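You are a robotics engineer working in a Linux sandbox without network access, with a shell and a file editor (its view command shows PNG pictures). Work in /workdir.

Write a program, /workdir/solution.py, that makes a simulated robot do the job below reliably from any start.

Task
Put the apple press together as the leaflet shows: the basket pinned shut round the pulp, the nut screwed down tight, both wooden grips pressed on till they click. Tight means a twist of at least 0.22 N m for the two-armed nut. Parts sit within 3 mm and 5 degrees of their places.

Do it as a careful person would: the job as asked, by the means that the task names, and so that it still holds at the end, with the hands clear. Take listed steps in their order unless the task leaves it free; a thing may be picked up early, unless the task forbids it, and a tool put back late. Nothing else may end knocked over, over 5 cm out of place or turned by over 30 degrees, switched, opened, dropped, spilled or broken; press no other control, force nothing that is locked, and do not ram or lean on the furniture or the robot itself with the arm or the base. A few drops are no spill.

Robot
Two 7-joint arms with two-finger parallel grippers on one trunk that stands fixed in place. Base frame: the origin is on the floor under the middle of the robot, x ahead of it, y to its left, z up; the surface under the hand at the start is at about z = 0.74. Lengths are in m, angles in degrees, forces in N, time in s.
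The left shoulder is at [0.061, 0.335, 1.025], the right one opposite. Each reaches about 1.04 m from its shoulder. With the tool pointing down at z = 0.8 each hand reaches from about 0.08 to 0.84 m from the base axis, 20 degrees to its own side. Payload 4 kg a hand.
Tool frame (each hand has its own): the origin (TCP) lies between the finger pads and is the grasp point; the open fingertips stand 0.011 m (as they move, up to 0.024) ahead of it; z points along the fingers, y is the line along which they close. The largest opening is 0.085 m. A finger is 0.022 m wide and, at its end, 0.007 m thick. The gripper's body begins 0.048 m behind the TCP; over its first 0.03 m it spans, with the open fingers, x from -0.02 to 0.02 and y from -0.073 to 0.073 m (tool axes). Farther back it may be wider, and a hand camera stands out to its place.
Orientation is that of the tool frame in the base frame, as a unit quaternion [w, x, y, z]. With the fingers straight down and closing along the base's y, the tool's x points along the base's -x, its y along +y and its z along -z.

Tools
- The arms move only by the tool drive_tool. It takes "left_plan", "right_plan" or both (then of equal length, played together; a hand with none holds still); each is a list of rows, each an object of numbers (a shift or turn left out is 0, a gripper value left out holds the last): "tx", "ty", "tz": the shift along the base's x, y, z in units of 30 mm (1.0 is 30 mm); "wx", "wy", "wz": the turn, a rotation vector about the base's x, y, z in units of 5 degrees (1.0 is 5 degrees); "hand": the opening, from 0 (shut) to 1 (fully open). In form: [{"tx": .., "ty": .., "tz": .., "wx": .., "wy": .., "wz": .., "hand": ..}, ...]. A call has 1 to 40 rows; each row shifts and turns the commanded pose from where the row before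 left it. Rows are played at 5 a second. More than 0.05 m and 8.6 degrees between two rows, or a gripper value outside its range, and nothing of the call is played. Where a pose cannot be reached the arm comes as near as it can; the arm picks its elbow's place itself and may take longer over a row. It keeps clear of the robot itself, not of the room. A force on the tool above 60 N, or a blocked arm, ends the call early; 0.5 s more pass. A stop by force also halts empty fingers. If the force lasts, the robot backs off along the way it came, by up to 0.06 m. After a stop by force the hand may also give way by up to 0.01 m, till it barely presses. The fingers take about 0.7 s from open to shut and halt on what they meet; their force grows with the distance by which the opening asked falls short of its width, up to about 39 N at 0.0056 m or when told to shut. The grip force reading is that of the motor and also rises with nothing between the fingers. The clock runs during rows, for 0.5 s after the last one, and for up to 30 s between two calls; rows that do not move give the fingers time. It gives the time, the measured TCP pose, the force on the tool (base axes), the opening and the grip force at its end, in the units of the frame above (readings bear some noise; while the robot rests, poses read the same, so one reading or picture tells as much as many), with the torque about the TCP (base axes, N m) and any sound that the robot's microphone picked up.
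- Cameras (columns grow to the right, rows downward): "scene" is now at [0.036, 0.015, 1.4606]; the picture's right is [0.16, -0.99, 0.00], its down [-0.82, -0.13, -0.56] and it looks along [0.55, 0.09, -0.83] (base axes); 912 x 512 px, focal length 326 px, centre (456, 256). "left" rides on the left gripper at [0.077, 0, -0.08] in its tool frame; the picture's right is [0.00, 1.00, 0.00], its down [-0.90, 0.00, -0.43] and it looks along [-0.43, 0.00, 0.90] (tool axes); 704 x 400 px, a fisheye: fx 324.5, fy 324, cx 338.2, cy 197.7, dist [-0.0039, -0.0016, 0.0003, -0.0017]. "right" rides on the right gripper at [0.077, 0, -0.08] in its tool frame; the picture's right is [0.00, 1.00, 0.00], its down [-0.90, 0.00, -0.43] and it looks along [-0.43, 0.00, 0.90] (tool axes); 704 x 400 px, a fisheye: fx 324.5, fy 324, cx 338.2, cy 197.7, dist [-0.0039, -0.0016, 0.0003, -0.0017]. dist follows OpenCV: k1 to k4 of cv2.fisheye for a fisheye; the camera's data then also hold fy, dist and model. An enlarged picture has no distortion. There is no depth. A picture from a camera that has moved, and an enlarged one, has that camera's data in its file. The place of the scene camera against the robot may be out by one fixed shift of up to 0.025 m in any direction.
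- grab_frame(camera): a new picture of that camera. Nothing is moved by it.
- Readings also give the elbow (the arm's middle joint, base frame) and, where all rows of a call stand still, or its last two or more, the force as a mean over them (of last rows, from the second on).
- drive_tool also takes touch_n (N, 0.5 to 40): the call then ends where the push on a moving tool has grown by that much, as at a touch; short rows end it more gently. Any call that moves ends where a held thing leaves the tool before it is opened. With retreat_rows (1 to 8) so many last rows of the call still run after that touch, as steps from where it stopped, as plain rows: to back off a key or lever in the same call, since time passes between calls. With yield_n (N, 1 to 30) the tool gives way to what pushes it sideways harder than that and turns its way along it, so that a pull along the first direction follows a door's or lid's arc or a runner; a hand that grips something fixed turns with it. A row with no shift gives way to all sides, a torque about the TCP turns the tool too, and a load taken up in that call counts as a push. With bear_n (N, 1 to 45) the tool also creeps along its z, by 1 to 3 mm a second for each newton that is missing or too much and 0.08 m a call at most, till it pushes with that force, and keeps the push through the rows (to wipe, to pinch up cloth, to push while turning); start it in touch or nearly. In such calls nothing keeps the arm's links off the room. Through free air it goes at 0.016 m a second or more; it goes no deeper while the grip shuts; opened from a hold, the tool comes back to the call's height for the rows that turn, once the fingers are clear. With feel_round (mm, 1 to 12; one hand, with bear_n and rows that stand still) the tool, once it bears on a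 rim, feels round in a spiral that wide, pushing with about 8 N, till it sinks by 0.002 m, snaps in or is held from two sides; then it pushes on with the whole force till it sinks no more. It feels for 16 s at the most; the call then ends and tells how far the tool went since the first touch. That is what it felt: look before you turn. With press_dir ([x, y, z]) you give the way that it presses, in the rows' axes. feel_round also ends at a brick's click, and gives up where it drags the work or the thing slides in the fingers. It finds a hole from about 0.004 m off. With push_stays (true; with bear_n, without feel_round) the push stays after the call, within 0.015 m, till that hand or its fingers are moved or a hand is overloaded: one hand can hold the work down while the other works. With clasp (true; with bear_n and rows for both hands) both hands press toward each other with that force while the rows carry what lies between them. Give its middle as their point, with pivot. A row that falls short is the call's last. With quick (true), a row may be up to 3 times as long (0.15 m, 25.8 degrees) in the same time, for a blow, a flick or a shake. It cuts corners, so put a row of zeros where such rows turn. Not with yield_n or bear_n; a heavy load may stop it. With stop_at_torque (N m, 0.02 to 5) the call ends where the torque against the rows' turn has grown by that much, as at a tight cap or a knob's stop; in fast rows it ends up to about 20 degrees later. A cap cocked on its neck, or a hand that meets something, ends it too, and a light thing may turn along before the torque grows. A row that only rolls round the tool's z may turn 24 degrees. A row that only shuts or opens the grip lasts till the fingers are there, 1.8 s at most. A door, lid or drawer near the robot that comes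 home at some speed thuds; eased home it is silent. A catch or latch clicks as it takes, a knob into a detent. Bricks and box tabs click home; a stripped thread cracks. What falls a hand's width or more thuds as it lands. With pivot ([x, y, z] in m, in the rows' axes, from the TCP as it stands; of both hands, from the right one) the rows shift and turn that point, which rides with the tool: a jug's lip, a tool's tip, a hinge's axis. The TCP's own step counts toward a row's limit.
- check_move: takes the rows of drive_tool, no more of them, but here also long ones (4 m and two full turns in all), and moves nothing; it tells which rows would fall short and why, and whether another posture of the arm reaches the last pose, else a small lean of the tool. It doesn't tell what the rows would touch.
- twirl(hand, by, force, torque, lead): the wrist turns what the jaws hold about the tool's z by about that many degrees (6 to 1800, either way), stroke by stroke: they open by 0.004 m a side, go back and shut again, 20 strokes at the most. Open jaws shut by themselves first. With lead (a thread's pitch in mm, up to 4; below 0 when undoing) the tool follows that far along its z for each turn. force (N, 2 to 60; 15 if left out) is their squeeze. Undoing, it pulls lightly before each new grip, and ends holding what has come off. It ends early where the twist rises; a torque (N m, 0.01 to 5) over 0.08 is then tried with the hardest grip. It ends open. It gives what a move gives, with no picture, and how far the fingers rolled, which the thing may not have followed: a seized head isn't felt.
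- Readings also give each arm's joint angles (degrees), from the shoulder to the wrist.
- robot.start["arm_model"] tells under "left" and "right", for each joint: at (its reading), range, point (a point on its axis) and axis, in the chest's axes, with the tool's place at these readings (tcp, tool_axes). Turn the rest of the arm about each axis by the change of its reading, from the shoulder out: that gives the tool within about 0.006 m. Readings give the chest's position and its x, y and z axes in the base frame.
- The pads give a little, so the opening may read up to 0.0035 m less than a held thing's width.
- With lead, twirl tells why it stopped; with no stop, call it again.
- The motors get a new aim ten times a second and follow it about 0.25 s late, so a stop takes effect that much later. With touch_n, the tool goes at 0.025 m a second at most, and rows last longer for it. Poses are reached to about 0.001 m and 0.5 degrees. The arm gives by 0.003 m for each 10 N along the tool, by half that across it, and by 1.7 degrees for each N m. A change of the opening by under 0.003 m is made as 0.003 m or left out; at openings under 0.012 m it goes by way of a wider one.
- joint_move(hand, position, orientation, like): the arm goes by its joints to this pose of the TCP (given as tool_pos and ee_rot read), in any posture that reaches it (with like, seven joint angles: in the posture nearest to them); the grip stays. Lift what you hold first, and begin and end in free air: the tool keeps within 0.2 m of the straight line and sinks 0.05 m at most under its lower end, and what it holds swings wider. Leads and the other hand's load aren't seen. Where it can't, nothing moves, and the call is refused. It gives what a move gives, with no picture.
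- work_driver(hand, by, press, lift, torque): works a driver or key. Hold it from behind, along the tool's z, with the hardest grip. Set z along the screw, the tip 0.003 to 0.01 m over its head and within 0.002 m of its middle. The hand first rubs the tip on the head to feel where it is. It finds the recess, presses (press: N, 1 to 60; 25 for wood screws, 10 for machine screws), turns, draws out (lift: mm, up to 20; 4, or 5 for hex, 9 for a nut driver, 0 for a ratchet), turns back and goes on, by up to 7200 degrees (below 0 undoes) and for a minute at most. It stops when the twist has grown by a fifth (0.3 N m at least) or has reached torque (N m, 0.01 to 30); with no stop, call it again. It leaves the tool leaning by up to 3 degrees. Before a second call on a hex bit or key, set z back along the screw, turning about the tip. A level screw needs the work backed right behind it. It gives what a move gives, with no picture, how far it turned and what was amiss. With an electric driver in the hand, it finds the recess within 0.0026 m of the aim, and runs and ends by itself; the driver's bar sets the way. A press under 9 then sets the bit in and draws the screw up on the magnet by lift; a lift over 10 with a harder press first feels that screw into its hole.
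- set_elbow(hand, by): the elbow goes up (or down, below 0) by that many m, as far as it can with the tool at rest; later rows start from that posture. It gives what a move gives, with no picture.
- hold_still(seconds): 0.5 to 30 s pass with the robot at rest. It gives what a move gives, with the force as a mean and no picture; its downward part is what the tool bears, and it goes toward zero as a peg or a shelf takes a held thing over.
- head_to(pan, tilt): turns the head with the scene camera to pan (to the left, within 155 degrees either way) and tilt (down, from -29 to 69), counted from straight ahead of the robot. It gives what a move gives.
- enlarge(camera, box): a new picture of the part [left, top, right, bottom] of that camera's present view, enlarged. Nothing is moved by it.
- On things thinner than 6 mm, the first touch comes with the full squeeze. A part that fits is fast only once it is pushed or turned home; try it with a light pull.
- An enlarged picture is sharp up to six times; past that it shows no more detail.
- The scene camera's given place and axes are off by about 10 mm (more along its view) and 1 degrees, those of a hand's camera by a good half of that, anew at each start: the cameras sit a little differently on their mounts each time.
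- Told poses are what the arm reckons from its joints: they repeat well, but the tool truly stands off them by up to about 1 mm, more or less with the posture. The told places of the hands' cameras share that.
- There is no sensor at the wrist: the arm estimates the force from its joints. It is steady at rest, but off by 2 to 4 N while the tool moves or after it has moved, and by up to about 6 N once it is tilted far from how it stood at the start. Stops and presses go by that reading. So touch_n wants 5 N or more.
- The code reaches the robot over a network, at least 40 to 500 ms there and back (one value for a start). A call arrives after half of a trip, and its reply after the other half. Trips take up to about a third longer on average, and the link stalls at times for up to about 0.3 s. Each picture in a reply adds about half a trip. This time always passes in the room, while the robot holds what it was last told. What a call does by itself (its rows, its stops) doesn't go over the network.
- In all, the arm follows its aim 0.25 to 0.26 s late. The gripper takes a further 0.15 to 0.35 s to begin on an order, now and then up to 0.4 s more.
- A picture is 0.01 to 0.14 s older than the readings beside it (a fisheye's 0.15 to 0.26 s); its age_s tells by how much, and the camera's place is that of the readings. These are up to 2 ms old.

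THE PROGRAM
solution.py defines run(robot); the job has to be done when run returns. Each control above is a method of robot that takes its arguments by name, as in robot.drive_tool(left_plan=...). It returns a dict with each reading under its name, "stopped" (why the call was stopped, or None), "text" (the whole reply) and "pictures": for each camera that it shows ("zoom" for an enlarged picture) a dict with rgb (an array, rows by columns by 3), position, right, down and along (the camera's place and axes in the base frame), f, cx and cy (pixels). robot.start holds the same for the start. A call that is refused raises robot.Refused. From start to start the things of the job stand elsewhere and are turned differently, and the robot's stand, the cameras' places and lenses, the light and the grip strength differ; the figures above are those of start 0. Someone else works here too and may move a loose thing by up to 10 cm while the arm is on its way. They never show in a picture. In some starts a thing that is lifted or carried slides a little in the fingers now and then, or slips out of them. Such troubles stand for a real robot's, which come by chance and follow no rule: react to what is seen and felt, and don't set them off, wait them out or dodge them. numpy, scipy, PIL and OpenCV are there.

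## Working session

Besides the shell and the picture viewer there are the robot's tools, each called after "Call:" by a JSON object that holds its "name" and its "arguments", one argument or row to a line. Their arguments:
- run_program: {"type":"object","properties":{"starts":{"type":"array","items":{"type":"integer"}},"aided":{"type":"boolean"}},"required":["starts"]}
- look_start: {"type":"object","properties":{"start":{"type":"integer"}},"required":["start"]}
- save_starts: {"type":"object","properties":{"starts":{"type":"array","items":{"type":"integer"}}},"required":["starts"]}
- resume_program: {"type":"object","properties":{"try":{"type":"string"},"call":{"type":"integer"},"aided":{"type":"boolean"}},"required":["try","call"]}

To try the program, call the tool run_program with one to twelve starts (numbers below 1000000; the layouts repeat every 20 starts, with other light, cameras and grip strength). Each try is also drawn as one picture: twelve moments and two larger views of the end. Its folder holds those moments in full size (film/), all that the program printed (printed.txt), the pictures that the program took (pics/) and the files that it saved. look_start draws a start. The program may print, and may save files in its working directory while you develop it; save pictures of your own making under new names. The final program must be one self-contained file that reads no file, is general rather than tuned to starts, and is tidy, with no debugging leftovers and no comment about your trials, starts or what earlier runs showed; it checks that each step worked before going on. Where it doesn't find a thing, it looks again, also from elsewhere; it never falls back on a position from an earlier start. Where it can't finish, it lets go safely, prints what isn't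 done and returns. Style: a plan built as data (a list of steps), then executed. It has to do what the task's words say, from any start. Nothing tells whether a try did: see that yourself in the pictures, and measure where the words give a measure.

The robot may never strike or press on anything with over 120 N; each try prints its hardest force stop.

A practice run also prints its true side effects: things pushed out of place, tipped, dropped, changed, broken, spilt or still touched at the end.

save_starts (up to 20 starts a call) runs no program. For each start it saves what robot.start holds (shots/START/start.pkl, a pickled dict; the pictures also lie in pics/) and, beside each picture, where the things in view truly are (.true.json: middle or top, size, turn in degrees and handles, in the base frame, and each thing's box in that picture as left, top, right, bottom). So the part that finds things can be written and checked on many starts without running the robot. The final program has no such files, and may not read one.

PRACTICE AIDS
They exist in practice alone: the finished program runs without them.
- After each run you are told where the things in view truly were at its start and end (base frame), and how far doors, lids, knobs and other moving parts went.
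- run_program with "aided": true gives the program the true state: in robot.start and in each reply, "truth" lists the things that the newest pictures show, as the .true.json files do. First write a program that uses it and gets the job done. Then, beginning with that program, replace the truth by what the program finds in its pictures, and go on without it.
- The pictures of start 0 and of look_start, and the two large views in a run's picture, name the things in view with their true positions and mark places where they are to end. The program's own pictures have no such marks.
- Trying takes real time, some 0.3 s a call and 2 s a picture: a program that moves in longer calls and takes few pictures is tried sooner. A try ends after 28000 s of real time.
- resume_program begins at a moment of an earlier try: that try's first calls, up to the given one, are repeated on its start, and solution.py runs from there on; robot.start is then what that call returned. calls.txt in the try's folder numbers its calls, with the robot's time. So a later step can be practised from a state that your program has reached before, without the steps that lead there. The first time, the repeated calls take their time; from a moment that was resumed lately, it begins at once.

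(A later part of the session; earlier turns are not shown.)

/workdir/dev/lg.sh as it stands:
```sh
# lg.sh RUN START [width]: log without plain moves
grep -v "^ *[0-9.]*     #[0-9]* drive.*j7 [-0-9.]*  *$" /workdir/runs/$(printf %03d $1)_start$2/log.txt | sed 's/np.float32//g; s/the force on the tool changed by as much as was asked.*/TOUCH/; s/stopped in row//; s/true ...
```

```bash
cd /workdir; for s in 2 3 4 5 6 7 8 9 10 11 12 13; do echo "=== $s"; grep -E "TROUBLE|NOTDONE|left the tool|TRUTH|Traceback|Error|out of reach|heard" runs/013_start$s/log.txt | grep -v -E "TRUTH.*tilt 0 .*foot 0.(77|81|83|86|87|89|9)" | sed 's/ F \[.*\] w/ w/; s/right hand out of reach, approached as far as the arm can/OOR/' | cut -c1-170 | head -24; done
```

```text
=== 2
 140.4       TRUTH cassia jar [ 883. -435.  795.] tilt 0 yaw -102.0 foot 0.74
 326.6       TRUTH pressing disc [ 548. -173.  756.] tilt 0 yaw -88.0 foot 0.74
 336.1 TROUBLE the fingers missed the disc
 755.2       TRUTH apple pips jar [ 895. -535.  795.] tilt 0 yaw -82.0 foot 0.74
 783.7     #277 drive r [483.2  87.9 950.7] yaw -152.7 lean 1.8 w 0.0224 j7 14.8 {'bear_n': 19} ['heard: snap']
 833.9     #303 drive r [382.  117.6 949.5] yaw -167.5 lean 2.2 w 0.0228 j7 -8.9 {'bear_n': 19} ['heard: snap']
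=== 3
  22.9     #6 drive r [ 526.    98.7 1000.1] yaw 114.2 lean 23.8 w 0.0853 j7 -108.8  ['OOR: row 17 (row 17: joint 6 at its end (1 is at the shoulder); short by 0.032 m an
  24.5     #7 drive r [ 526.    98.6 1000.2] yaw 114.2 lean 23.7 w 0.0853 j7 -108.8  ['OOR: row 1 (row 1: joint 6 at its end (1 is at the shoulder); short by 0.03 m and 3
 292.7       TRUTH cassia jar [ 883. -435.  795.] tilt 0 yaw -102.0 foot 0.74
 725.1     #259 drive r [531.4  48.8 956.1] yaw -156.7 lean 2.2 w 0.0229 j7 -17.4 {'bear_n': 19} ['heard: snap']
 755.8     #274 drive r [ 567.2  116.1 1015.9] yaw -173.1 lean 1.2 w 0.0229 j7 -34.3  ['OOR: row 11 (row 11: joint 4 at its end (1 is at the shoulder); short by 0.028 m a
 757.0     #275 drive r [ 567.  120. 1012.] yaw -173.1 lean 1.4 w 0.0229 j7 -34.5  ['OOR: row 1 (row 1: joint 4 at its end (1 is at the shoulder); short by 0.012 m and 0.
 760.0     #278 drive r [ 566.3  121.5 1011.8] yaw -172.5 lean 1.4 w 0.0229 j7 -34.2  ['OOR: row 1 (row 1: joint 4 at its end (1 is at the shoulder); short by 0.024 m and
 769.5     #284 drive r [568.5 135.4 983.4] yaw -173.1 lean 1.3 w 0.0229 j7 -35.5  ['OOR: row 1 (row 1: joint 4 at its end (1 is at the shoulder); short by 0.011 m and 2.
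 776.6     #290 drive r [567.6 137.9 984.6] yaw -172.2 lean 1.6 w 0.0229 j7 -34.7  ['OOR: row 1 (row 1: joint 4 at its end (1 is at the shoulder); short by 0.008 m and 1.
 786.9       TRUTH wooden grip [570. 135. 959.] tilt 12 yaw -99.0 foot 0.936
 788.5     #298 drive r [567.  139.2 986.5] yaw -172.1 lean 2.0 w 0.036 j7 -34.7  ['OOR: row 2 (row 2: joint 4 at its end (1 is at the shoulder); short by 0.011 m and 0.0
 789.9     #299 drive r [566.5 137.9 992.8] yaw -172.1 lean 2.1 w 0.036 j7 -34.8  ['OOR: row 1 (row 1: joint 4 at its end (1 is at the shoulder); short by 0.016 m and 0.0
 792.7       TRUTH wooden grip [593.  91. 860.] tilt 107 yaw -90.0 foot 0.84
=== 4
  20.6     #6 drive r [514.2 107.6 997.9] yaw 113.1 lean 24.2 w 0.0851 j7 -112.4  ['OOR: row 17 (row 17: joint 6 at its end (1 is at the shoulder); short by 0.016 m and 2
  21.4     #7 drive r [514.4 107.4 998. ] yaw 113.1 lean 24.2 w 0.0851 j7 -112.3  ['OOR: row 1 (row 1: joint 6 at its end (1 is at the shoulder); short by 0.015 m and 1.0
 223.9       TRUTH brass-headed pin [543. 219. 754.] tilt 95 yaw 88.0 foot 0.743
 223.9     #122 drive l [495.1 248.3 897.3] yaw -133.8 lean 0.1 w 0.0 j7 -38.3  ['stopped in row 8 (left hand): the held thing left the tool; the commanded pose is now th
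 223.9 TROUBLE the second pin slipped out of the fingers
 226.8       TRUTH brass-headed pin [545. 223. 747.] tilt 90 yaw 71.0 foot 0.737
 243.6 TROUBLE the fingers missed the second pin
 262.5 TROUBLE the fingers missed the second pin
 281.8 TROUBLE the fingers missed the second pin
 290.5       TRUTH cassia jar [ 883. -435.  795.] tilt 0 yaw -102.0 foot 0.74
 361.7     #206 drive r [607.1 187.1 898.8] yaw -140.5 lean 8.0 w 0.0704 j7 -5.4  ['OOR: row 7 (row 7: joint 4 at its end (1 is at the shoulder); short by 0.028 m and 3.0
 362.8     #207 drive r [607.7 187.4 897.8] yaw -140.0 lean 8.0 w 0.0704 j7 -4.9  ['OOR: row 1 (row 1: joint 4 at its end (1 is at the shoulder); short by 0.029 m and 3.0
 364.3     #209 drive r [607.2 186.8 908.7] yaw -140.2 lean 8.3 w 0.0704 j7 -4.3  ['OOR: row 1 (row 1: joint 4 at its end (1 is at the shoulder); short by 0.023 m and 0.0
 378.9 NOTDONE not found: second spacer
 685.0     #287 drive r [573.7  64.  957.2] yaw 176.3 lean 2.8 w 0.0224 j7 -41.8 {'bear_n': 19} ['heard: snap']
 695.9       TRUTH apple pips jar [ 895. -535.  795.] tilt 0 yaw -82.0 foot 0.74
 719.7     #307 drive r [487.3 122.9 954.3] yaw -138.8 lean 1.6 w 0.0227 j7 -10.3 {'bear_n': 19} ['heard: snap']
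=== 5
  21.8     #6 drive r [502.7 115.3 996. ] yaw 112.9 lean 24.7 w 0.0851 j7 -114.5  ['OOR: row 17 (row 17: joint 6 at its end (1 is at the shoulder); short by 0.003 m and 0
 697.9     #256 drive r [564.5  56.8 952.8] yaw -169.1 lean 4.0 w 0.0224 j7 -28.4 {'bear_n': 19} ['heard: snap']
 709.0       TRUTH cassia jar [ 883. -435.  795.] tilt 0 yaw -102.0 foot 0.74
 709.0       TRUTH apple pips jar [ 895. -535.  795.] tilt 0 yaw -82.0 foot 0.74
 735.7     #277 drive r [478.8 117.5 951.6] yaw -80.3 lean 0.8 w 0.0231 j7 44.8 {'bear_n': 19} ['heard: snap']
=== 6
 146.8       TRUTH basket half with red eyes [218. 276. 578.] tilt 128 yaw 73.0 foot 0.487
 146.8     #79 drive l [309.7 285.5 994.5] yaw 85.8 lean 24.7 w 0.0 j7 123.1  ['stopped in row 5 (left hand): the held thing left the tool; the commanded pose is now the 
 146.8 TROUBLE the red-eyed half slipped out of the fingers
 150.7       TRUTH basket half with red eyes [-76. 819.  35.] tilt 90 yaw 149.0 foot -0.017
 150.7     #80 drive l [ 315.5  284.8 1084.2] yaw 168.6 lean 14.1 w 0.0 j7 30.5  ['heard: thud, thud, thud']
 166.0 NOTDONE not found: red-eyed half
=== 7
  21.4     #6 drive r [509.3 113.5 999.6] yaw 115.1 lean 23.9 w 0.0853 j7 -111.7  ['OOR: row 17 (row 17: joint 6 at its end (1 is at the shoulder); short by 0.023 m and 2
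  22.2     #7 drive r [509.5 114.9 999.3] yaw 115.2 lean 23.9 w 0.0853 j7 -110.9  ['OOR: row 1 (row 1: joint 6 at its end (1 is at the shoulder); short by 0.022 m and 2.0
 253.1       TRUTH cassia jar [ 883. -435.  795.] tilt 0 yaw -102.0 foot 0.74
 330.7       TRUTH dark spacer block [ 501. -214.  747.] tilt 0 yaw -85.0 foot 0.74
 338.9 TROUBLE the fingers missed the first spacer
 465.0       TRUTH dark spacer block [458. 159. 802.] tilt 55 yaw -108.0 foot 0.771
 466.8       TRUTH dark spacer block [408. 209. 747.] tilt 180 yaw -179.0 foot 0.74
 535.7       TRUTH thick steel washer [505. 138. 859.] tilt 141 yaw 97.0 foot 0.842
 606.2       TRUTH brass-headed pin [529. 182. 838.] tilt 6 yaw 9.0 foot 0.811
 606.2       TRUTH two-armed nut [534. 162. 860.] tilt 171 yaw 163.0 foot 0.835
 668.2       TRUTH wooden grip [487.  73. 871.] tilt 28 yaw -7.0 foot 0.845
 676.9       TRUTH apple pips jar [ 895. -535.  795.] tilt 0 yaw -82.0 foot 0.74
 706.3       TRUTH wooden grip [555. 115. 855.] tilt 86 yaw -148.0 foot 0.839
=== 8
  21.0     #6 drive r [468.2 147.3 994.8] yaw 117.2 lean 24.7 w 0.0851 j7 -114.9  ['OOR: row 17 (row 17: joint 6 at its end (1 is at the shoulder); short by 0.003 m and 0
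 396.2       TRUTH two-armed nut [ 425. -122.  756.] tilt 92 yaw -94.0 foot 0.74
 396.2     #216 drive r [ 292.9 -126.2  969.6] yaw -87.6 lean 0.4 w 0.0 j7 45.7  ['stopped in row 6 (right hand): the held thing left the tool; the commanded pose is now 
 396.2 TROUBLE the nut slipped out of the fingers
 414.7       TRUTH two-armed nut [ 429. -122.  755.] tilt 90 yaw -95.0 foot 0.74
 416.1 TROUBLE the fingers missed the nut
 435.2 TROUBLE the fingers missed the nut
 475.9 TROUBLE the fingers missed the nut
 517.6       TRUTH two-armed nut [ 452. -110.  755.] tilt 90 yaw 142.0 foot 0.74
 527.7       TRUTH cassia jar [ 883. -435.  795.] tilt 0 yaw -102.0 foot 0.74
 550.6       TRUTH wooden grip [473.  81. 871.] tilt 30 yaw -22.0 foot 0.847
 587.2       TRUTH wooden grip [496. 164. 871.] tilt 33 yaw -42.0 foot 0.845
=== 9
 245.2       TRUTH cassia jar [ 883. -435.  795.] tilt 0 yaw -102.0 foot 0.74
 663.7       TRUTH apple pips jar [ 895. -535.  795.] tilt 0 yaw -82.0 foot 0.74
=== 10
 113.7       TRUTH cassia jar [ 883. -435.  795.] tilt 0 yaw -102.0 foot 0.74
 690.3       TRUTH wooden grip [477.  52. 959.] tilt 13 yaw -61.0 foot 0.935
 692.1       TRUTH wooden grip [475.  54. 953.] tilt 25 yaw -53.0 foot 0.928
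 700.2       TRUTH apple pips jar [ 895. -535.  795.] tilt 0 yaw -82.0 foot 0.74
 736.7       TRUTH wooden grip [418. 124. 859.] tilt 103 yaw -110.0 foot 0.838
=== 11
 276.1       TRUTH cassia jar [ 883. -435.  795.] tilt 0 yaw -102.0 foot 0.74
 323.6       TRUTH dark spacer block [ 512. -168.  748.] tilt 0 yaw -84.0 foot 0.74
 326.8       TRUTH dark spacer block [ 519. -174.  747.] tilt 0 yaw -83.0 foot 0.74
 332.2 TROUBLE the fingers missed the first spacer
 623.8       TRUTH apple pips jar [ 895. -535.  795.] tilt 0 yaw -82.0 foot 0.74
 723.5       TRUTH wooden grip [443. 165. 860.] tilt 110 yaw 159.0 foot 0.839
=== 12
 138.7     #57 drive l [ 679.7  347.6 1012.9] yaw -64.6 lean 24.8 w 0.0092 j7 -111.4  ['left hand out of reach, approached as far as the arm can: row 5 (row 5: joint 6 at
 213.4       TRUTH basket half with black eyes [459.  70. 817.] tilt 7 yaw 170.0 foot 0.768
 265.8       TRUTH basket half with red eyes [465. 128. 820.] tilt 4 yaw -6.0 foot 0.772
 289.6       TRUTH brass-headed pin [451. 204. 749.] tilt 90 yaw 70.0 foot 0.739
 289.6     #141 drive l [422.6 184.5 900.3] yaw 169.2 lean 0.4 w 0.0 j7 -9.6  ['heard: thud', 'stopped in row 8 (left hand): the held thing left the tool; the commanded p
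 289.6 TROUBLE the first pin slipped out of the fingers
 292.3       TRUTH brass-headed pin [460. 204. 747.] tilt 90 yaw 66.0 foot 0.74
 306.5 TROUBLE the fingers met something on their way to the first pin
 318.3 TROUBLE the fingers met something on their way to the first pin
 327.4 TROUBLE the fingers met something on their way to the first pin
 359.5       TRUTH brass-headed pin [544.  88. 837.] tilt 2 yaw -103.0 foot 0.81
 456.3       TRUTH pressing disc [446.  93. 923.] tilt 54 yaw -81.0 foot 0.867
 458.4       TRUTH pressing disc [437.  78. 882.] tilt 100 yaw -51.0 foot 0.825
 458.4       TRUTH brass-headed pin [542.  88. 841.] tilt 1 yaw -101.0 foot 0.814
 466.0     #240 drive r [ 558.1  188.6 1009. ] yaw -147.5 lean 9.9 w 0.07 j7 -15.1  ['OOR: row 6 (row 6: joint 4 at its end (1 is at the shoulder); short by 0.026 m and 4
 467.1     #241 drive r [ 560.   189.8 1003.4] yaw -147.0 lean 9.8 w 0.07 j7 -14.6  ['OOR: row 1 (row 1: joint 4 at its end (1 is at the shoulder); short by 0.028 m and 3
 485.4 NOTDONE not found: first spacer
 517.5       TRUTH basket half with black eyes [459.  66. 819.] tilt 5 yaw 174.0 foot 0.773
 527.3       TRUTH brass-headed pin [540.  87. 844.] tilt 5 yaw -99.0 foot 0.816
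 575.9       TRUTH pressing disc [432.  73. 880.] tilt 108 yaw -48.0 foot 0.822
 575.9       TRUTH dark spacer block [463.  98. 887.] tilt 7 yaw -72.0 foot 0.875
 666.7       TRUTH pressing disc [431.  70. 879.] tilt 112 yaw -45.0 foot 0.82
 666.7       TRUTH thick steel washer [464.  97. 893.] tilt 11 yaw 15.0 foot 0.884
 666.7       TRUTH dark spacer block [463.  98. 881.] tilt 11 yaw -75.0 foot 0.867
=== 13
  22.4     #6 drive r [519.5 102.7 997.6] yaw 114.0 lean 23.9 w 0.0851 j7 -109.2  ['OOR: row 17 (row 17: joint 6 at its end (1 is at the shoulder); short by 0.023 m and 2
  23.4     #7 drive r [519.3 104.4 997.2] yaw 114.1 lean 23.8 w 0.0851 j7 -108.9  ['OOR: row 1 (row 1: joint 6 at its end (1 is at the shoulder); short by 0.023 m and 2.0
 123.8       TRUTH basket half with black eyes [603. 342. 783.] tilt 0 yaw -117.0 foot 0.74
 128.3 TROUBLE the fingers missed the black-eyed half
 653.7       TRUTH cassia jar [ 883. -435.  795.] tilt 0 yaw -102.0 foot 0.74
 653.7       TRUTH apple pips jar [ 895. -535.  795.] tilt 0 yaw -82.0 foot 0.74
 678.5     #274 drive r [586.6  59.2 958. ] yaw -125.7 lean 1.9 w 0.0223 j7 15.1 {'bear_n': 19} ['heard: snap']
 704.2       TRUTH wooden grip [557. -15. 761.] tilt 0 yaw -49.0 foot 0.74
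 704.2     #288 drive r [544.1  17.1 998.7] yaw -117.1 lean 0.8 w 0.0 j7 23.4  ['heard: thud', 'stopped in row 9 (right hand): the held thing left the tool; the commanded
 704.2 TROUBLE the second grip slipped out of the fingers
 712.1       TRUTH iron press pan [529.  76. 830.] tilt 0 yaw -87.0 foot 0.74
 712.1       TRUTH basket half with black eyes [571.  78. 814.] tilt 2 yaw -85.0 foot 0.769
 712.1       TRUTH basket half with red eyes [515.  73. 817.] tilt 4 yaw 96.0 foot 0.769
 712.1       TRUTH brass-headed pin [553.  -6. 837.] tilt 9 yaw 131.0 foot 0.809
 712.1       TRUTH brass-headed pin [536. 154. 844.] tilt 2 yaw -169.0 foot 0.817
 712.1       TRUTH wooden grip [560. -22. 761.] tilt 1 yaw -57.0 foot 0.74
 718.5       TRUTH brass-headed pin [551.  -3. 837.] tilt 3 yaw 132.0 foot 0.81
 718.5       TRUTH brass-headed pin [538. 157. 837.] tilt 3 yaw -173.0 foot 0.81
 718.5 TROUBLE the fingers met something on their way to the second grip
 721.1       TRUTH iron press pan [526.  58. 830.] tilt 0 yaw -80.0 foot 0.74
 721.1       TRUTH basket half with black eyes [568.  65. 814.] tilt 2 yaw -78.0 foot 0.769
 721.1       TRUTH basket half with red eyes [512.  52. 816.] tilt 4 yaw 103.0 foot 0.768
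 721.1       TRUTH brass-headed pin [559. -21. 837.] tilt 8 yaw 139.0 foot 0.809
 721.1       TRUTH brass-headed pin [523. 136. 843.] tilt 3 yaw -166.0 foot 0.816
```

```bash
cd /workdir/dev; sh lg.sh 13 7 175 | awk '$1>325 && $1<440' | grep -v -E "cand|confirm" | head -70
```

```text
 328.9   fit #190 SPACER q 0.94 [ 454.9 -145.   740.5] yaw 1.8 tilt 0.0 d [1.2 2.  0.5] | E [-4.1  7.   0.5] yaw 87.8 tt 0
 330.7       TRUTH dark spacer block [ 501. -214.  747.] tilt 0 yaw -85.0 foot 0.74
 333.9     #192 drive r [ 455.2 -145.1  762.4] yaw -148.1 lean 0.3 F [-1.5, -1.4, 0.8] w 0.07 j7 -19.9 {'touch_n': 6} 
 338.9 TROUBLE the fingers missed the first spacer
 338.9 STEP spacer 1
 341.6   fit #198 SPACER q 0.87 [ 502.4 -210.7  740.2] yaw 3.4 tilt 0.0 d [-0.7 -0.8  0.2] | E [1.4 3.3 0.2] yaw 88.4 tt 0
 346.3   fit #201 SPACER q 0.94 [ 497.2 -207.2  740.7] yaw 1.6 tilt 0.0 d [ 2.3 -1.   0.5] | E [-3.8  6.8  0.7] yaw 86.6 tt 0
 351.0     #203 drive r [ 497.9 -206.9  763.2] yaw -148.3 lean 0.2 F [-0.7, -0.8, 0.5] w 0.0704 j7 -8.2 {'touch_n': 6} 
 355.0   fit #206 SPACER q 0.26 [ 498.2 -206.6  782. ] yaw 1.6 tilt 0.3 d [0.1 0.2 1.2] | E [1.2 0.4 2. ] yaw 85.6 tt 0
 355.0   fit #206 SPACER q 0.27 [ 498.2 -206.9  774.4] yaw 1.5 tilt 0.6 d [ 0.  -0.2 -1.4] | E [ 1.2  0.1 -5.6] yaw 85.5 tt 0
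 355.0   fit #206 SPACER q 0.24 [ 498.7 -206.4  770.8] yaw 1.6 tilt 0.6 d [0.6 0.3 0. ] | E [ 1.7  0.6 -9.2] yaw 85.6 tt 0
 355.0 hold first spacer [0.26 0.27 0.24] hold [ 0.   0.  22.5]
 360.9   fit #209 PAN q 0.71 [513.4 101.6 739.8] yaw 171.9 tilt 0.0 d [-0.6  2.2  0. ] | E [-4.6  1.5 -0.2] yaw -0.1 tt 0
 360.9   fit #210 SPACER q 0.36 [513.9  99.2 942. ] yaw 66.1 tilt 0.3 d [-0.1 -0.3  0.6] | E [-0.1  1.2  2. ] yaw 79.1 tt 0
 360.9   fit #210 SPACER q 0.30 [514.3  99.3 935. ] yaw 65.9 tilt 1.1 d [ 0.3 -0.2 -1.4] | E [ 0.3  1.3 -5. ] yaw 78.9 tt 0
 360.9   fit #210 SPACER q 0.36 [514.2  99.4 929.8] yaw 66.0 tilt 0.5 d [ 0.2 -0.  -1.6] | E [  0.2   1.4 -10.2] yaw 79.0 tt 0
 360.9 hold first spacer [0.36 0.3  0.36] hold [ 0.3  0.  21.9]
 366.3     #212 drive r [515.6 101.9 941.9] yaw -83.2 lean 0.4 F [-0.3, -0.8, 0.2] w 0.0492 j7 37.2 {'touch_n': 6} [" 11 (right hand): TOUCH
 366.3 rest first spacer (0, 0) [ 2.17 -0.04 58.23]
 366.3   fit #213 SPACER q 0.33 [515.6 101.7 920.5] yaw 67.0 tilt 0.2 d [-0.   0.1  0.5] | E [0.6 0.7 2.5] yaw 79.0 tt 1
 366.3   fit #213 SPACER q 0.31 [515.8 101.4 913.9] yaw 66.9 tilt 0.3 d [ 0.1 -0.2 -1.1] | E [ 0.8  0.4 -4.1] yaw 78.9 tt 1
 366.3   fit #213 SPACER q 0.34 [515.4 101.8 910.9] yaw 66.9 tilt 0.6 d [-0.2  0.2  0.8] | E [ 0.4  0.8 -7.1] yaw 78.9 tt 1
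 366.3 hold first spacer [0.33 0.31 0.34] hold [ 0.  -0.4 31. ]
 368.4   fit #215 PAN q 0.68 [513.2 101.4 739.8] yaw 172.0 tilt 0.0 d [-0.2 -0.3  0. ] | E [-4.8  1.2 -0.2] yaw 0.0 tt 0
 368.4   fit #216 SPACER q 0.33 [512.9 101.6 917.6] yaw 67.0 tilt 1.1 d [-0.1  0.1 -0.7] | E [-1.1  0.6 -8.4] yaw 79.0 tt 0
 368.4   fit #216 SPACER q 0.36 [512.9 101.4 912.4] yaw 67.0 tilt 1.4 d [-0.1 -0.2 -0.8] | E [ -1.1   0.4 -13.6] yaw 79.0 tt 0
 368.4   fit #216 SPACER q 0.37 [512.9 101.6 908.6] yaw 67.0 tilt 0.1 d [-0.1  0.1  0.3] | E [ -1.1   0.6 -17.4] yaw 79.0 tt 0
 368.4 hold first spacer [0.33 0.36 0.37] hold [ 0.2 -0.5 40.7]
 372.8     #218 drive r [515.9 101.6 941.6] yaw -83.4 lean 0.6 F [0.1, -1.0, 1.2] w 0.0492 j7 37.2 {'touch_n': 6} [" 6 (right hand): TOUCH
 372.8 rest first spacer (0.7, 0) [ 1.89 -0.37 39.09]
 372.8   fit #219 SPACER q 0.33 [515.8 101.  901.4] yaw 66.8 tilt 0.9 d [-0.1 -0.6  0.5] | E [ -0.2  -0.  -16.6] yaw 78.8 tt 1
 372.8   fit #219 SPACER q 0.32 [516.2 100.8 893.3] yaw 66.7 tilt 1.7 d [ 0.4 -0.8 -2.6] | E [  0.2  -0.2 -24.7] yaw 78.7 tt 1
 372.8   fit #219 SPACER q 0.32 [515.8 101.9 891. ] yaw 66.8 tilt 0.9 d [-0.   0.2  0.1] | E [ -0.2   0.9 -27. ] yaw 78.8 tt 1
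 372.8 hold first spacer [0.33 0.32 0.32] hold [ 0.9 -0.4 40.2]
 374.9   fit #221 PAN q 0.66 [513.3 101.3 739.8] yaw 172.0 tilt 0.0 d [ 0.1 -0.   0. ] | E [-4.7  1.2 -0.2] yaw -0.0 tt 0
 374.9   fit #222 SPACER q 0.38 [513.1 101.9 908.8] yaw 67.5 tilt 0.4 d [-0.5  0.3 -0.3] | E [ -0.9   0.9 -17.2] yaw 79.5 tt 0
 374.9   fit #222 SPACER q 0.37 [513.2 101.2 904.6] yaw 67.5 tilt 0.3 d [-0.4 -0.3  0.5] | E [ -0.8   0.2 -21.4] yaw 79.5 tt 0
 374.9   fit #222 SPACER q 0.32 [513.5 101.7 899.9] yaw 67.3 tilt 0.5 d [-0.1  0.1  0.8] | E [ -0.5   0.7 -26.1] yaw 79.3 tt 0
 374.9 hold first spacer [0.38 0.37 0.32] hold [ 1.  -0.9 40.5]
 379.3     #224 drive r [516.1 101.4 941.8] yaw -83.8 lean 0.3 F [-1.2, -0.9, -0.8] w 0.0492 j7 37.3 {'touch_n': 6} [" 6 (right hand): TOUCH
 379.3 rest first spacer (-0.7, 0) [ 1.83  0.11 39.54]
 379.3   fit #225 SPACER q 0.37 [514.7 100.6 902.1] yaw 66.5 tilt 0.7 d [-0.2 -0.5  0.8] | E [ -1.3   0.6 -15.9] yaw 79.5 tt 0
 379.3   fit #225 SPACER q 0.38 [514.5 100.6 897.9] yaw 66.4 tilt 0.6 d [-0.4 -0.5  1.5] | E [ -1.5   0.6 -20.1] yaw 79.4 tt 0
 379.3   fit #225 SPACER q 0.33 [514.5 101.2 891.3] yaw 66.5 tilt 0.5 d [-0.4  0.1  0. ] | E [ -1.5   1.2 -26.7] yaw 79.5 tt 0
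 379.3 hold first spacer [0.37 0.38 0.33] hold [ 1.8 -1.1 43.9]
 381.3   fit #227 PAN q 0.67 [513.4 101.3 739.8] yaw 171.9 tilt 0.0 d [ 0.1 -0.   0. ] | E [-4.6  1.1 -0.2] yaw -0.1 tt 0
 381.3   fit #228 SPACER q 0.39 [512.6 100.5 907.6] yaw 66.5 tilt 0.7 d [-0.  -0.1  2.3] | E [ -1.4   0.5 -18.4] yaw 79.5 tt 0
 381.3   fit #228 SPACER q 0.32 [512.7  99.9 902.1] yaw 66.6 tilt 0.7 d [ 0.  -0.7  1.7] | E [ -1.3  -0.1 -23.9] yaw 79.6 tt 0
 381.3   fit #228 SPACER q 0.35 [512.6 101.5 892.4] yaw 66.5 tilt 1.1 d [-0.1  0.8 -2.9] | E [ -1.4   1.5 -33.6] yaw 79.5 tt 0
 381.3 hold first spacer [0.39 0.32 0.35] hold [ 1.3 -1.6 41.7]
 385.8     #230 drive r [517.4 102.3 938.9] yaw -83.4 lean 0.5 F [1.6, -2.1, -0.1] w 0.0488 j7 38.0 {'touch_n': 6} [" 6 (right hand): TOUCH
 385.8 rest first spacer (1.5, 0) [ 1.49 -1.   35.45]
 385.8   fit #231 SPACER q 0.33 [515.4 102.1 896.4] yaw 66.8 tilt 0.6 d [-0.3  0.5 -0.8] | E [ -1.6   1.1 -15.6] yaw 76.8 tt 6
 385.8   fit #231 SPACER q 0.35 [515.7 102.2 891.7] yaw 66.7 tilt 1.1 d [ 0.   0.5 -0.6] | E [ -1.3   1.2 -20.3] yaw 76.7 tt 6
 385.8   fit #231 SPACER q 0.38 [515.5 100.8 888.8] yaw 66.7 tilt 0.5 d [-0.1 -0.8  1.6] | E [ -1.5  -0.2 -23.2] yaw 76.7 tt 6
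 385.8 hold first spacer [0.33 0.35 0.38] hold [ 2.5 -1.2 50.1]
 387.9   fit #233 PAN q 0.65 [513.  101.2 739.8] yaw 171.9 tilt 0.0 d [-0.3 -0.1  0. ] | E [-5.   1.  -0.2] yaw -0.1 tt 0
 387.9   fit #234 SPACER q 0.36 [513.4 101.2 897.3] yaw 67.3 tilt 0.6 d [-0.1 -0.5  0.2] | E [ -2.6  -0.8 -23.7] yaw 77.3 tt 6
 387.9   fit #234 SPACER q 0.32 [513.6 101.2 890.9] yaw 67.3 tilt 1.3 d [ 0.2 -0.5 -1.3] | E [ -2.4  -0.8 -30.1] yaw 77.3 tt 6
 387.9   fit #234 SPACER q 0.32 [513.7 102.4 888.3] yaw 67.3 tilt 0.3 d [0.3 0.7 1.2] | E [ -2.3   0.4 -32.7] yaw 77.3 tt 6
 387.9 hold first spacer [0.36 0.32 0.32] hold [ 3.2 -1.1 49.9]
 392.2     #236 drive r [517.4 102.3 939.5] yaw -83.4 lean 0.4 F [0.7, 0.1, 1.6] w 0.0488 j7 38.0 {'touch_n': 6} [" 5 (right hand): TOUCH
 392.2 rest first spacer (-1.5, 0) [ 2.71 -0.02 27.85]
 392.2   fit #237 SPACER q 0.40 [515.5 100.3 889.7] yaw 66.6 tilt 1.0 d [-0.1  0.3  0.1] | E [ -1.5  -0.7 -22.3] yaw 76.6 tt 6
 392.2   fit #237 SPACER q 0.37 [515.5  99.4 887.3] yaw 66.8 tilt 1.1 d [-0.1 -0.6  2.6] | E [ -1.5  -1.6 -24.7] yaw 76.8 tt 6
 392.2   fit #237 SPACER q 0.32 [515.6 100.9 878. ] yaw 66.8 tilt 0.8 d [ 0.   0.9 -1.6] | E [ -1.4  -0.1 -34. ] yaw 76.8 tt 6
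 392.2 hold first spacer [0.4  0.37 0.32] hold [ 3.4 -1.2 49.7]
 394.3   fit #239 PAN q 0.64 [513.4 101.4 739.8] yaw 172.1 tilt 0.0 d [0.4 0.2 0. ] | E [-4.5  1.2 -0.2] yaw 0.1 tt 0
 394.3   fit #240 SPACER q 0.37 [512.9  98.9 898.3] yaw 66.6 tilt 0.8 d [ 0.2 -0.7 -0.3] | E [ -2.1  -2.1 -23.7] yaw 76.6 tt 6
 394.3   fit #240 SPACER q 0.34 [512.9  99.6 892.3] yaw 66.7 tilt 1.7 d [ 0.2 -0.  -1.3] | E [ -2.1  -1.4 -29.7] yaw 76.7 tt 6
```

```bash
cd /workdir/dev; sh lg.sh 13 4 175 | grep -E "second spacer|SPACER" | head -30;  echo; sh lg.sh 13 9 190 | awk '$1>600' | grep -v -E "cand|confirm" | head -50
```

```text
  64.5   fit #39 SPACER q 0.56 [683.5 259.9 740. ] yaw -1.9 tilt 0.0 d [3.2 1.2 0. ] | E [349.5 286.9   0. ] yaw 84.1 tt 0
  64.5 cand second spacer 0.32 [503.9 520.9] True
  64.5 cand second spacer 0.31 [683.3 255.7] False
  64.5   fit #40 SPACER q 0.63 [683.2 259.2 740. ] yaw 3.2 tilt 0.0 d [2.9 0.5 0. ] | E [349.2 286.2   0. ] yaw 89.2 tt 0
  64.5 confirm second spacer 0.22 0.63
  89.3   fit #49 SPACER q 0.97 [ 455.8 -163.8  740. ] yaw -0.4 tilt 0.0 d [ 0.7 -0.9  0. ] | E [-0.2 -0.8  0. ] yaw 66.6 tt 0
 328.8   fit #188 SPACER q 0.98 [ 456.  -164.1  740.1] yaw 0.6 tilt 0.0 d [1.7 1.2 0. ] | E [ 0.  -1.1  0.1] yaw 67.6 tt 0
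 337.5   fit #193 SPACER q 0.94 [ 456.5 -165.1  779.4] yaw 0.7 tilt 0.1 d [ 0.3 -1.  -0.2] | E [ 0.5 -1.1  0.4] yaw 67.7 tt 0
 337.5   fit #193 SPACER q 0.94 [ 456.5 -165.1  779.3] yaw 0.7 tilt 0.2 d [ 0.2 -1.   4.7] | E [ 0.5 -1.1  0.3] yaw 67.7 tt 0
 337.5   fit #193 SPACER q 0.33 [ 456.9 -164.   768.3] yaw 0.7 tilt 0.5 d [ 0.6  0.1 -1.3] | E [  0.9  -0.  -10.7] yaw 67.7 tt 0
 343.0   fit #197 SPACER q 0.96 [530.   91.7 940.9] yaw -3.8 tilt 0.3 d [-0.1 -0.3 -0. ] | E [-0.  -1.3 -0.1] yaw 75.2 tt 0
 343.0   fit #197 SPACER q 0.95 [529.9  91.7 940.8] yaw -3.8 tilt 0.3 d [-0.2 -0.4  4.9] | E [-0.1 -1.3 -0.2] yaw 75.2 tt 0
 343.0   fit #197 SPACER q 0.38 [530.2  91.8 929.4] yaw -3.9 tilt 1.1 d [ 0.1 -0.3 -1.5] | E [  0.2  -1.2 -11.6] yaw 75.1 tt 0
 351.8   fit #200 SPACER q 0.87 [529.6  91.5 861.9] yaw -4.2 tilt 0.2 d [0.1 0.3 0.1] | E [ 0.6 -1.5 -0.1] yaw 75.8 tt 0
 351.8   fit #200 SPACER q 0.87 [529.4  91.4 861.8] yaw -4.2 tilt 0.3 d [-0.   0.3  4.9] | E [ 0.4 -1.6 -0.2] yaw 75.8 tt 0
 351.8   fit #200 SPACER q 0.36 [529.1  90.8 852.6] yaw -4.2 tilt 0.4 d [-0.4 -0.4  0.7] | E [ 0.1 -2.2 -9.4] yaw 75.8 tt 0
 357.1   fit #204 SPACER q 0.82 [529.4  92.2 861.5] yaw -3.7 tilt 2.1 d [-0.2  0.5  0.1] | E [ 0.4 -0.8 -0.5] yaw 76.3 tt 0
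 362.8   fit #208 SPACER q 0.04 [697.5 248.9 740. ] yaw 4.1 tilt 0.0 d [2.4 0.2 0. ] | E [ 168.5  155.9 -122. ] yaw 84.1 tt 0
 362.8 confirm second spacer 0.04 0.04
 375.5 cand second spacer 0.25 [519.6  14.2] True
 375.5 cand second spacer 0.23 [472.8  25.9] True
 375.5 cand second spacer 0.21 [566.4  25.9] True
 378.9 cand second spacer 0.33 [492.2 505.3] True
 378.9 cand second spacer 0.21 [363.5 439. ] True
 378.9 cand second spacer 0.21 [332.3 442.9] True
 378.9 NOTDONE not found: second spacer

 606.5     #229 twirl r [493.2  93.6 942.7] yaw -118.2 lean 0.8 F [0.0, 1.9, 1.4] w 0.0483 j7 11.5 {'by': 1800, 'force': 20, 'torque': 0.33, 'lead': 2} ['fingers rolled: 579.0', 'strokes: 6'
 611.8   fit #233 PAN q 0.63 [495.4  95.  739.8] yaw -172.4 tilt 0.0 d [1.4 0.4 0. ] | E [ 2.4  1.4 -0.2] yaw 0.6 tt 0
 611.8   fit #233 NUT q 0.92 [494.5  94.1 897.9] yaw -33.6 tilt 0.0 d [-0.9 -0.8 -1.9] | E [ 1.5  0.1 -2.1] yaw -179.6 tt 0
 611.8 STEP grip 0
 617.0   fit #236 GRIP q 0.79 [ 551.9 -228.6  739.5] yaw 7.2 tilt 0.0 d [-1.   0.3 -0.4] | E [ 0.9  0.4 -0.5] yaw 129.2 tt 0
 621.8     #238 drive r [ 552.6 -228.5  775.4] yaw -127.5 lean 0.1 F [-1.1, 2.6, 4.1] w 0.0445 j7 32.4 {'touch_n': 6} 
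 625.9   fit #241 GRIP q 0.83 [ 550.8 -229.8  778.5] yaw 7.5 tilt 0.9 d [-1.5 -1.3 -0.8] | E [-0.2 -0.8 -1.5] yaw 128.5 tt 0
 625.9   fit #241 GRIP q 0.80 [ 550.7 -229.9  778.3] yaw 7.5 tilt 0.8 d [-1.5 -1.3  4.1] | E [-0.3 -0.9 -1.7] yaw 128.5 tt 0
 625.9   fit #241 GRIP q 0.42 [ 552.3 -228.8  766.4] yaw 7.5 tilt 0.7 d [ 0.  -0.2 -2.8] | E [  1.3   0.2 -13.6] yaw 128.5 tt 0
 625.9 hold first grip [0.83 0.8  0.42] hold [ 1.2  0.7 36.7]
 631.6   fit #244 PAN q 0.83 [493.9  94.  739.8] yaw -172.8 tilt 0.0 d [-1.5 -0.9  0. ] | E [ 0.9  0.4 -0.2] yaw 0.2 tt 0
 631.6   fit #245 GRIP q 0.80 [538.1  64.8 956.9] yaw -18.5 tilt 0.3 d [-0.3 -0.4 -0.4] | E [ 0.1 -0.2 -1.1] yaw 128.5 tt 1
 631.6   fit #245 GRIP q 0.58 [538.4  65.1 951.8] yaw -18.6 tilt 1.9 d [-0.  -0.1 -0.5] | E [ 0.4  0.1 -6.2] yaw 128.4 tt 1
 631.6   fit #245 GRIP q 0.52 [536.9  64.3 947.5] yaw -18.6 tilt 2.7 d [-1.5 -1.   0.1] | E [ -1.1  -0.7 -10.5] yaw 128.4 tt 1
 631.6 hold first grip [0.8  0.58 0.52] hold [ 1.4  1.1 37.1]
 636.3     #247 drive r [538.6  64.  972.9] yaw -154.2 lean 0.7 F [-0.8, 2.4, 2.8] w 0.0232 j7 -16.0 {'touch_n': 6} [" 9 (right hand): TOUCH
 636.3 rest first grip (0, 0) [-0.08 -0.21 17.84]
 636.3   fit #248 GRIP q 0.84 [536.7  64.  935.9] yaw -19.0 tilt 0.5 d [0.2 0.5 0.1] | E [-0.3  0.  -1.1] yaw 129.0 tt 1
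 636.3   fit #248 GRIP q 0.81 [536.7  64.  935.7] yaw -19.0 tilt 0.4 d [0.1 0.5 4.9] | E [-0.3 -0.  -1.3] yaw 129.0 tt 1
 636.3   fit #248 GRIP q 0.61 [538.3  64.6 922.4] yaw -19.0 tilt 1.0 d [ 1.7  1.1 -3.3] | E [  1.3   0.6 -14.6] yaw 129.0 tt 1
 636.3 hold first grip [0.84 0.81 0.61] hold [ 1.5  0.6 37. ]
 638.1   fit #250 PAN q 0.80 [493.6  94.2 739.8] yaw -172.5 tilt 0.0 d [-0.3  0.2  0. ] | E [ 0.6  0.6 -0.2] yaw 0.5 tt 0
 638.1   fit #251 GRIP q 0.79 [536.7  63.5 943.8] yaw -19.0 tilt 0.5 d [-0.  -0.1  0.1] | E [-0.3 -0.5 -1.2] yaw 129.0 tt 1
 638.1   fit #251 GRIP q 0.77 [536.6  63.5 943.6] yaw -19.0 tilt 0.4 d [-0.1 -0.2  4.9] | E [-0.4 -0.5 -1.4] yaw 129.0 tt 1
 638.1   fit #251 GRIP q 0.51 [537.8  63.8 931.3] yaw -18.9 tilt 1.1 d [ 1.   0.1 -2.4] | E [  0.8  -0.2 -13.7] yaw 129.1 tt 1
 638.1 hold first grip [0.79 0.77 0.51] hold [ 1.4  0.7 36.9]
 642.6     #253 drive r [538.   64.6 964.1] yaw -154.2 lean 1.0 F [-2.3, 1.7, 2.3] w 0.0232 j7 -16.4 {'touch_n': 6} [" 8 (right hand): TOUCH
 642.6 rest first grip (0, 0) [-0.4   0.39  9.25]
 642.6   fit #254 GRIP q 0.78 [536.7  64.3 926.9] yaw -19.0 tilt 0.1 d [ 0.1  0.  -0.2] | E [-0.3 -0.7 -1.1] yaw 128.0 tt 1
 642.6   fit #254 GRIP q 0.76 [536.6  64.3 926.8] yaw -19.0 tilt 0.1 d [ 0.  -0.   4.6] | E [-0.4 -0.7 -1.2] yaw 128.0 tt 1
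 642.6   fit #254 GRIP q 0.60 [535.6  63.9 917.4] yaw -19.1 tilt 2.5 d [-1.  -0.4  0.3] | E [ -1.4  -1.1 -10.6] yaw 127.9 tt 1
 642.6 hold first grip [0.78 0.76 0.6 ] hold [ 1.1  0.7 37.2]
 644.3   fit #256 PAN q 0.79 [493.6  94.3 739.8] yaw -172.3 tilt 0.0 d [0.  0.1 0. ] | E [ 0.6  0.7 -0.2] yaw 0.7 tt 0
 644.3   fit #257 GRIP q 0.82 [536.6  64.5 935.2] yaw -18.8 tilt 0.4 d [-0.3  0.2  0.4] | E [-0.4  0.5 -0.8] yaw 128.2 tt 1
 644.3   fit #257 GRIP q 0.78 [536.5  64.4 935. ] yaw -18.8 tilt 0.4 d [-0.4  0.1  5.2] | E [-0.5  0.4 -1. ] yaw 128.2 tt 1
 644.3   fit #257 GRIP q 0.60 [538.3  64.9 923. ] yaw -18.8 tilt 0.5 d [ 1.4  0.6 -1.8] | E [  1.3   0.9 -13. ] yaw 128.2 tt 1
 644.3 hold first grip [0.82 0.78 0.6 ] hold [ 1.5  0.7 36.8]
 647.9     #259 drive r [538.5  64.8 967.2] yaw -153.8 lean 0.9 F [-1.1, 3.6, 1.2] w 0.0228 j7 -16.0 {'touch_n': 6} [" 4 (right hand): TOUCH
 647.9 rest first grip (0, 0) [-0.05  0.36 12.48]
 647.9   fit #260 GRIP q 0.79 [536.4  64.3 930.5] yaw -18.4 tilt 1.1 d [-0.4 -0.2  0.1] | E [-0.6 -0.7 -1.5] yaw 127.6 tt 0
 647.9   fit #260 GRIP q 0.78 [536.3  64.3 930.3] yaw -18.4 tilt 0.9 d [-0.5 -0.3  4.9] | E [-0.7 -0.7 -1.7] yaw 127.6 tt 0
 647.9   fit #260 GRIP q 0.58 [537.1  64.3 920.6] yaw -18.4 tilt 1.3 d [ 0.2 -0.3  0.2] | E [  0.1  -0.7 -11.4] yaw 127.6 tt 0
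 647.9 hold first grip [0.79 0.78 0.58] hold [ 1.3  0.7 36.8]
 649.6   fit #262 PAN q 0.78 [493.8  94.4 739.8] yaw -171.5 tilt 0.0 d [0.1 0.1 0. ] | E [ 0.8  0.8 -0.2] yaw 1.5 tt 0
 649.6   fit #263 GRIP q 0.82 [537.1  63.7 937.7] yaw -18.3 tilt 0.7 d [ 0.1  0.3 -0.5] | E [ 0.1 -0.3 -1.3] yaw 127.7 tt 0
 649.6   fit #263 GRIP q 0.80 [537.   63.6 937.5] yaw -18.3 tilt 0.6 d [-0.   0.3  4.4] | E [ 0.  -0.4 -1.5] yaw 127.7 tt 0
 649.6   fit #263 GRIP q 0.58 [536.5  63.3 928.6] yaw -18.4 tilt 2.9 d [-0.6 -0.   0.4] | E [ -0.5  -0.7 -10.4] yaw 127.6 tt 0
 649.6 hold first grip [0.82 0.8  0.58] hold [ 1.4  0.7 37.2]
 652.8     #264 drive r [539.1  65.3 956.2] yaw -153.6 lean 1.5 F [-4.3, 2.0, 18.4] w 0.0228 j7 -16.1 {'bear_n': 19} 
 654.8       TRUTH wooden grip [537.  65. 943.] tilt 0 yaw -147.0 foot 0.922
```

```bash
cd /workdir/dev; for s in 2 3 4 5 6 7 8 9 10 11 12 13; do sh lg.sh 13 $s 175 | grep -B1 -E " mount " | grep -v "^--" | cut -c1-150 | paste - - | sed 's/  */ /g; s/fit #[0-9]* PAN//; s/yaw.*tilt 0.0//'; done; sh lg.sh 13 13 190 | awk '$1>695 && $1<735' | grep -v TRUTH | head -40
```

```text
 36.9  q 0.80 [431.3 101.5 739.9]  d [ 3.7 5.2 -0.1] | E [ 0.4 -0.1 -0.1] yaw -0.1 tt 0	 36.9 mount right 0.8 [-0.45 -3.77 6.39] [ 0.06 0.12 -0.26]
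 64.5  q 0.77 [432.2 101.7 739.9]  d [ 0.9 0.2 -0.1] | E [ 1.4 0.2 -0.1] yaw 0.1 tt 0	 64.5 mount left 0.77 [-1.75 0.21 0.36] [ 0.29 -0.76 -0.32]
 37.7  q 0.78 [549.1 97. 739.5]  d [ 0.4 2.7 -0.5] | E [-0.5 -0.4 -0.5] yaw -0.4 tt 0	 37.7 mount right 0.78 [ 1.23 0.88 -9.31] [ 0.11 0.39 -0.04]
 63.4  q 0.79 [548.3 96.7 739.7]  d [-0.8 -0.3 -0.3] | E [-1.2 -0.7 -0.3] yaw -0.2 tt 0	 63.4 mount left 0.79 [ 0.96 -2.12 6.2 ] [-0.27 -0.4 -0.09]
 32.7  q 0.80 [529.8 91.7 739.2]  d [-2.2 2.7 -0.8] | E [ 0.4 -2. -0.8] yaw 0.1 tt 0	 32.7 mount right 0.8 [ 4.86 4.1 -16.43] [-0.19 -0.52 -0.06]
 55.8  q 0.77 [530. 91.8 739.4]  d [ 0.2 0.1 -0.6] | E [ 0.6 -1.9 -0.6] yaw 0.1 tt 0	 55.8 mount left 0.77 [-3.29 2.24 7.29] [ 0.1 0.24 -0.19]
 37.2  q 0.80 [520.4 86.6 739.7]  d [ 2.9 1.9 -0.3] | E [-0.7 0.7 -0.3] yaw 0.3 tt 0	 37.2 mount right 0.8 [-5.44 2.22 -1.26] [ 0.68 0.73 -0.08]
 61.2  q 0.77 [520.1 85.8 739.9]  d [-0.3 -0.8 -0.1] | E [-1. -0.1 -0.1] yaw 0.4 tt 0	 61.2 mount left 0.77 [-0.5 -4.37 1.2 ] [-0.2 -0.37 0.25]
 32.1  q 0.79 [457.7 62.7 739.7]  d [ 1.5 3.8 -0.3] | E [ 0.6 -1.7 -0.3] yaw -0.2 tt 0	 32.1 mount right 0.79 [-1. -0.42 7.36] [-0.18 0.11 0.01]
 55.7  q 0.80 [457.4 63. 740.4]  d [-0.2 0.3 0.4] | E [ 0.3 -1.4 0.4] yaw -0.3 tt 0	 55.7 mount left 0.8 [-0.37 2.43 1.5 ] [ 0.31 -0.59 0.15]
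 33.9  q 0.48 [524.8 101.3 740.1]  d [-4.8 -1.1 0.1] | E [6.9 1.1 0.1] yaw -0.9 tt 0	 33.9 mount right 0.48 [0.61 4.22 6.91] [0.1 0.82 1.19]
 57.6  q 0.81 [519.2 100.8 739.8]  d [-5.7 -0.5 -0.2] | E [ 1.2 0.6 -0.2] yaw 0.5 tt 0	 57.6 mount left 0.81 [ 2.74 -0.27 5.44] [-1.01 0.57 -0.33]
 34.9  q 0.78 [483.5 122. 739.9]  d [-1.9 4.1 -0.1] | E [ 0.4 0.2 -0.1] yaw 0.2 tt 0	 34.9 mount right 0.78 [1.75 3.51 0.6 ] [-0.24 0.52 0.35]
 58.3  q 0.78 [484.8 122.8 740. ]  d [1.3 0.8 0. ] | E [1.7 1. 0. ] yaw 0.5 tt 0	 58.3 mount left 0.78 [ 0.24 6.11 -1.7 ] [ 0.41 -0.47 -0.82]
 34.1  q 0.82 [493.7 94.4 739.5]  d [-5.8 -7.4 -0.5] | E [ 1.7 0.8 -0.5] yaw 0.5 tt 0	 34.1 mount right 0.82 [ 1.07 2.91 -3.11] [-0.14 -0.39 -0.03]
 57.9  q 0.78 [494.2 95. 739.8]  d [ 0.6 0.6 -0.2] | E [ 2.2 1.4 -0.2] yaw 0.0 tt 0	 57.9 mount left 0.78 [ 6.71 -1.46 3.01] [-0.27 0.18 0.07]
 31.7  q 0.80 [434. 85. 739.7]  d [ 1.9 2.1 -0.3] | E [ 2.1 -0.5 -0.3] yaw 0.6 tt 0	 31.7 mount right 0.8 [-0.76 0.21 -2.76] [-0.06 0.18 0.43]
 55.0  q 0.82 [433.7 86. 740. ]  d [-0.3 1. 0. ] | E [1.9 0.5 0. ] yaw 0.3 tt 0	 55.0 mount left 0.82 [ 0.51 0.02 -1.5 ] [-0.02 -0.55 -0.02]
 34.7  q 0.82 [449.7 118.4 739.8]  d [ 1.4 1.2 -0.2] | E [ 0.8 -2.1 -0.2] yaw 0.1 tt 0	 34.7 mount right 0.82 [-3.42 -0.8 2.19] [0.09 0.02 0.41]
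 60.1  q 0.80 [450.6 119.2 740.1]  d [0.9 0.8 0.1] | E [ 1.8 -1.3 0.1] yaw 0.0 tt 0	 60.1 mount left 0.8 [-0.98 -3.79 2.62] [-0.23 -0.28 0.3 ]
 36.7  q 0.52 [467.9 97.3 740.1]  d [-10.7 3.6 0.1] | E [ 4.8 -0.5 0.1] yaw -94.4 tt 0	 36.7 mount right 0.52 [-0.04 -2.71 -5.09] [-1.07 -0.3 -0.33]
 63.9  q 0.73 [463.2 99.8 739.7]  d [-4.7 2.5 -0.3] | E [ 0.1 2. -0.3] yaw -95.3 tt 0	 63.9 mount left 0.73 [-0.57 14.62 2.1 ] [-0.21 0.34 0.12]
 35.4  q 0.80 [541.6 88. 739.9]  d [ 2.8 -4.4 -0.1] | E [-1.5 -0.3 -0.1] yaw -0.4 tt 0	 35.4 mount right 0.8 [-2.35 3.34 5.51] [ 0.05 -0.02 -0.3 ]
 59.7  q 0.79 [542. 88.1 740. ]  d [ 0.4 0. -0. ] | E [-1.1 -0.3 -0. ] yaw -1.0 tt 0	 59.7 mount left 0.79 [ 3.1 -3.31 -0.2 ] [ 0.24 0.02 -0.11]
 698.5   fit #286 GRIP q 0.84 [ 650.1 -237.   778.7] yaw 12.5 tilt 1.0 d [-1.5  0.2 -1.4] | E [-2.9 -0.  -0.3] yaw 113.5 tt 1
 698.5   fit #286 GRIP q 0.84 [ 650.  -237.1  778.6] yaw 12.6 tilt 0.9 d [-1.6  0.2  3.5] | E [-3.  -0.1 -0.4] yaw 113.6 tt 1
 698.5   fit #286 GRIP q 0.50 [ 653.7 -236.9  769.4] yaw 12.9 tilt 0.4 d [ 2.1  0.3 -0.8] | E [ 0.7  0.1 -9.6] yaw 113.9 tt 1
 698.5 hold second grip [0.84 0.84 0.5 ] hold [ 1.  -0.1 37.5]
 704.2     #288 drive r [544.1  17.1 998.7] yaw -117.1 lean 0.8 F [1.7, -1.0, 0.5] w 0.0 j7 23.4  ['heard: thud', ' 9 (right hand): the held thing left the tool; the commanded pose is now th
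 704.2 TROUBLE the second grip slipped out of the fingers
 704.2 STEP grip 1
 706.6 cand second grip 0.84 [555.04 -14.82] False
 706.6   fit #291 GRIP q 0.90 [554.8 -15.1 739.9] yaw -1.9 tilt 0.0 d [-0.2  1.2 -0.1] | E [-2.2 -0.1 -0.1] yaw 47.1 tt 0
 706.6 confirm second grip 0.7 0.9
 713.4   fit #295 GRIP q 0.72 [558.3 -22.9 739.8] yaw -1.1 tilt 0.0 d [-1.   2.7 -0.1] | E [-1.7 -0.9 -0.2] yaw 55.9 tt 1
 713.4 confirm second grip 0.57 0.72
 716.5     #297 drive r [560.3 -19.4 841.4] yaw -151.0 lean 1.9 F [-3.7, 1.7, 10.1] w 0.0607 j7 -3.8 {'touch_n': 6} [" 3 (right hand): TOUCH
 718.5 TROUBLE the fingers met something on their way to the second grip
 718.5 STEP grip 2
 722.4   fit #302 GRIP q 0.68 [563.9 -37.5 739.6] yaw -1.3 tilt 0.0 d [-1.9 -2.6 -0.2] | E [-1.1 -0.5 -0.4] yaw 56.7 tt 0
 722.4 confirm second grip 0.55 0.68
 728.9   fit #306 GRIP q 0.67 [559.2 -28.3 739.5] yaw 2.8 tilt 0.0 d [-0.2 -2.8 -0. ] | E [-15.8  39.7  -0.5] yaw 68.8 tt 0
 728.9 confirm second grip 0.09 0.67
 734.8 cand second grip 0.66 [571.68 -68.7 ] False
 734.8   fit #310 GRIP q 0.81 [573.8 -69.  739.9] yaw -0.6 tilt 0.0 d [ 0.6  2.6 -0.1] | E [-2.2 -0.  -0.1] yaw 66.4 tt 0
 734.8 confirm second grip 0.66 0.81
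```

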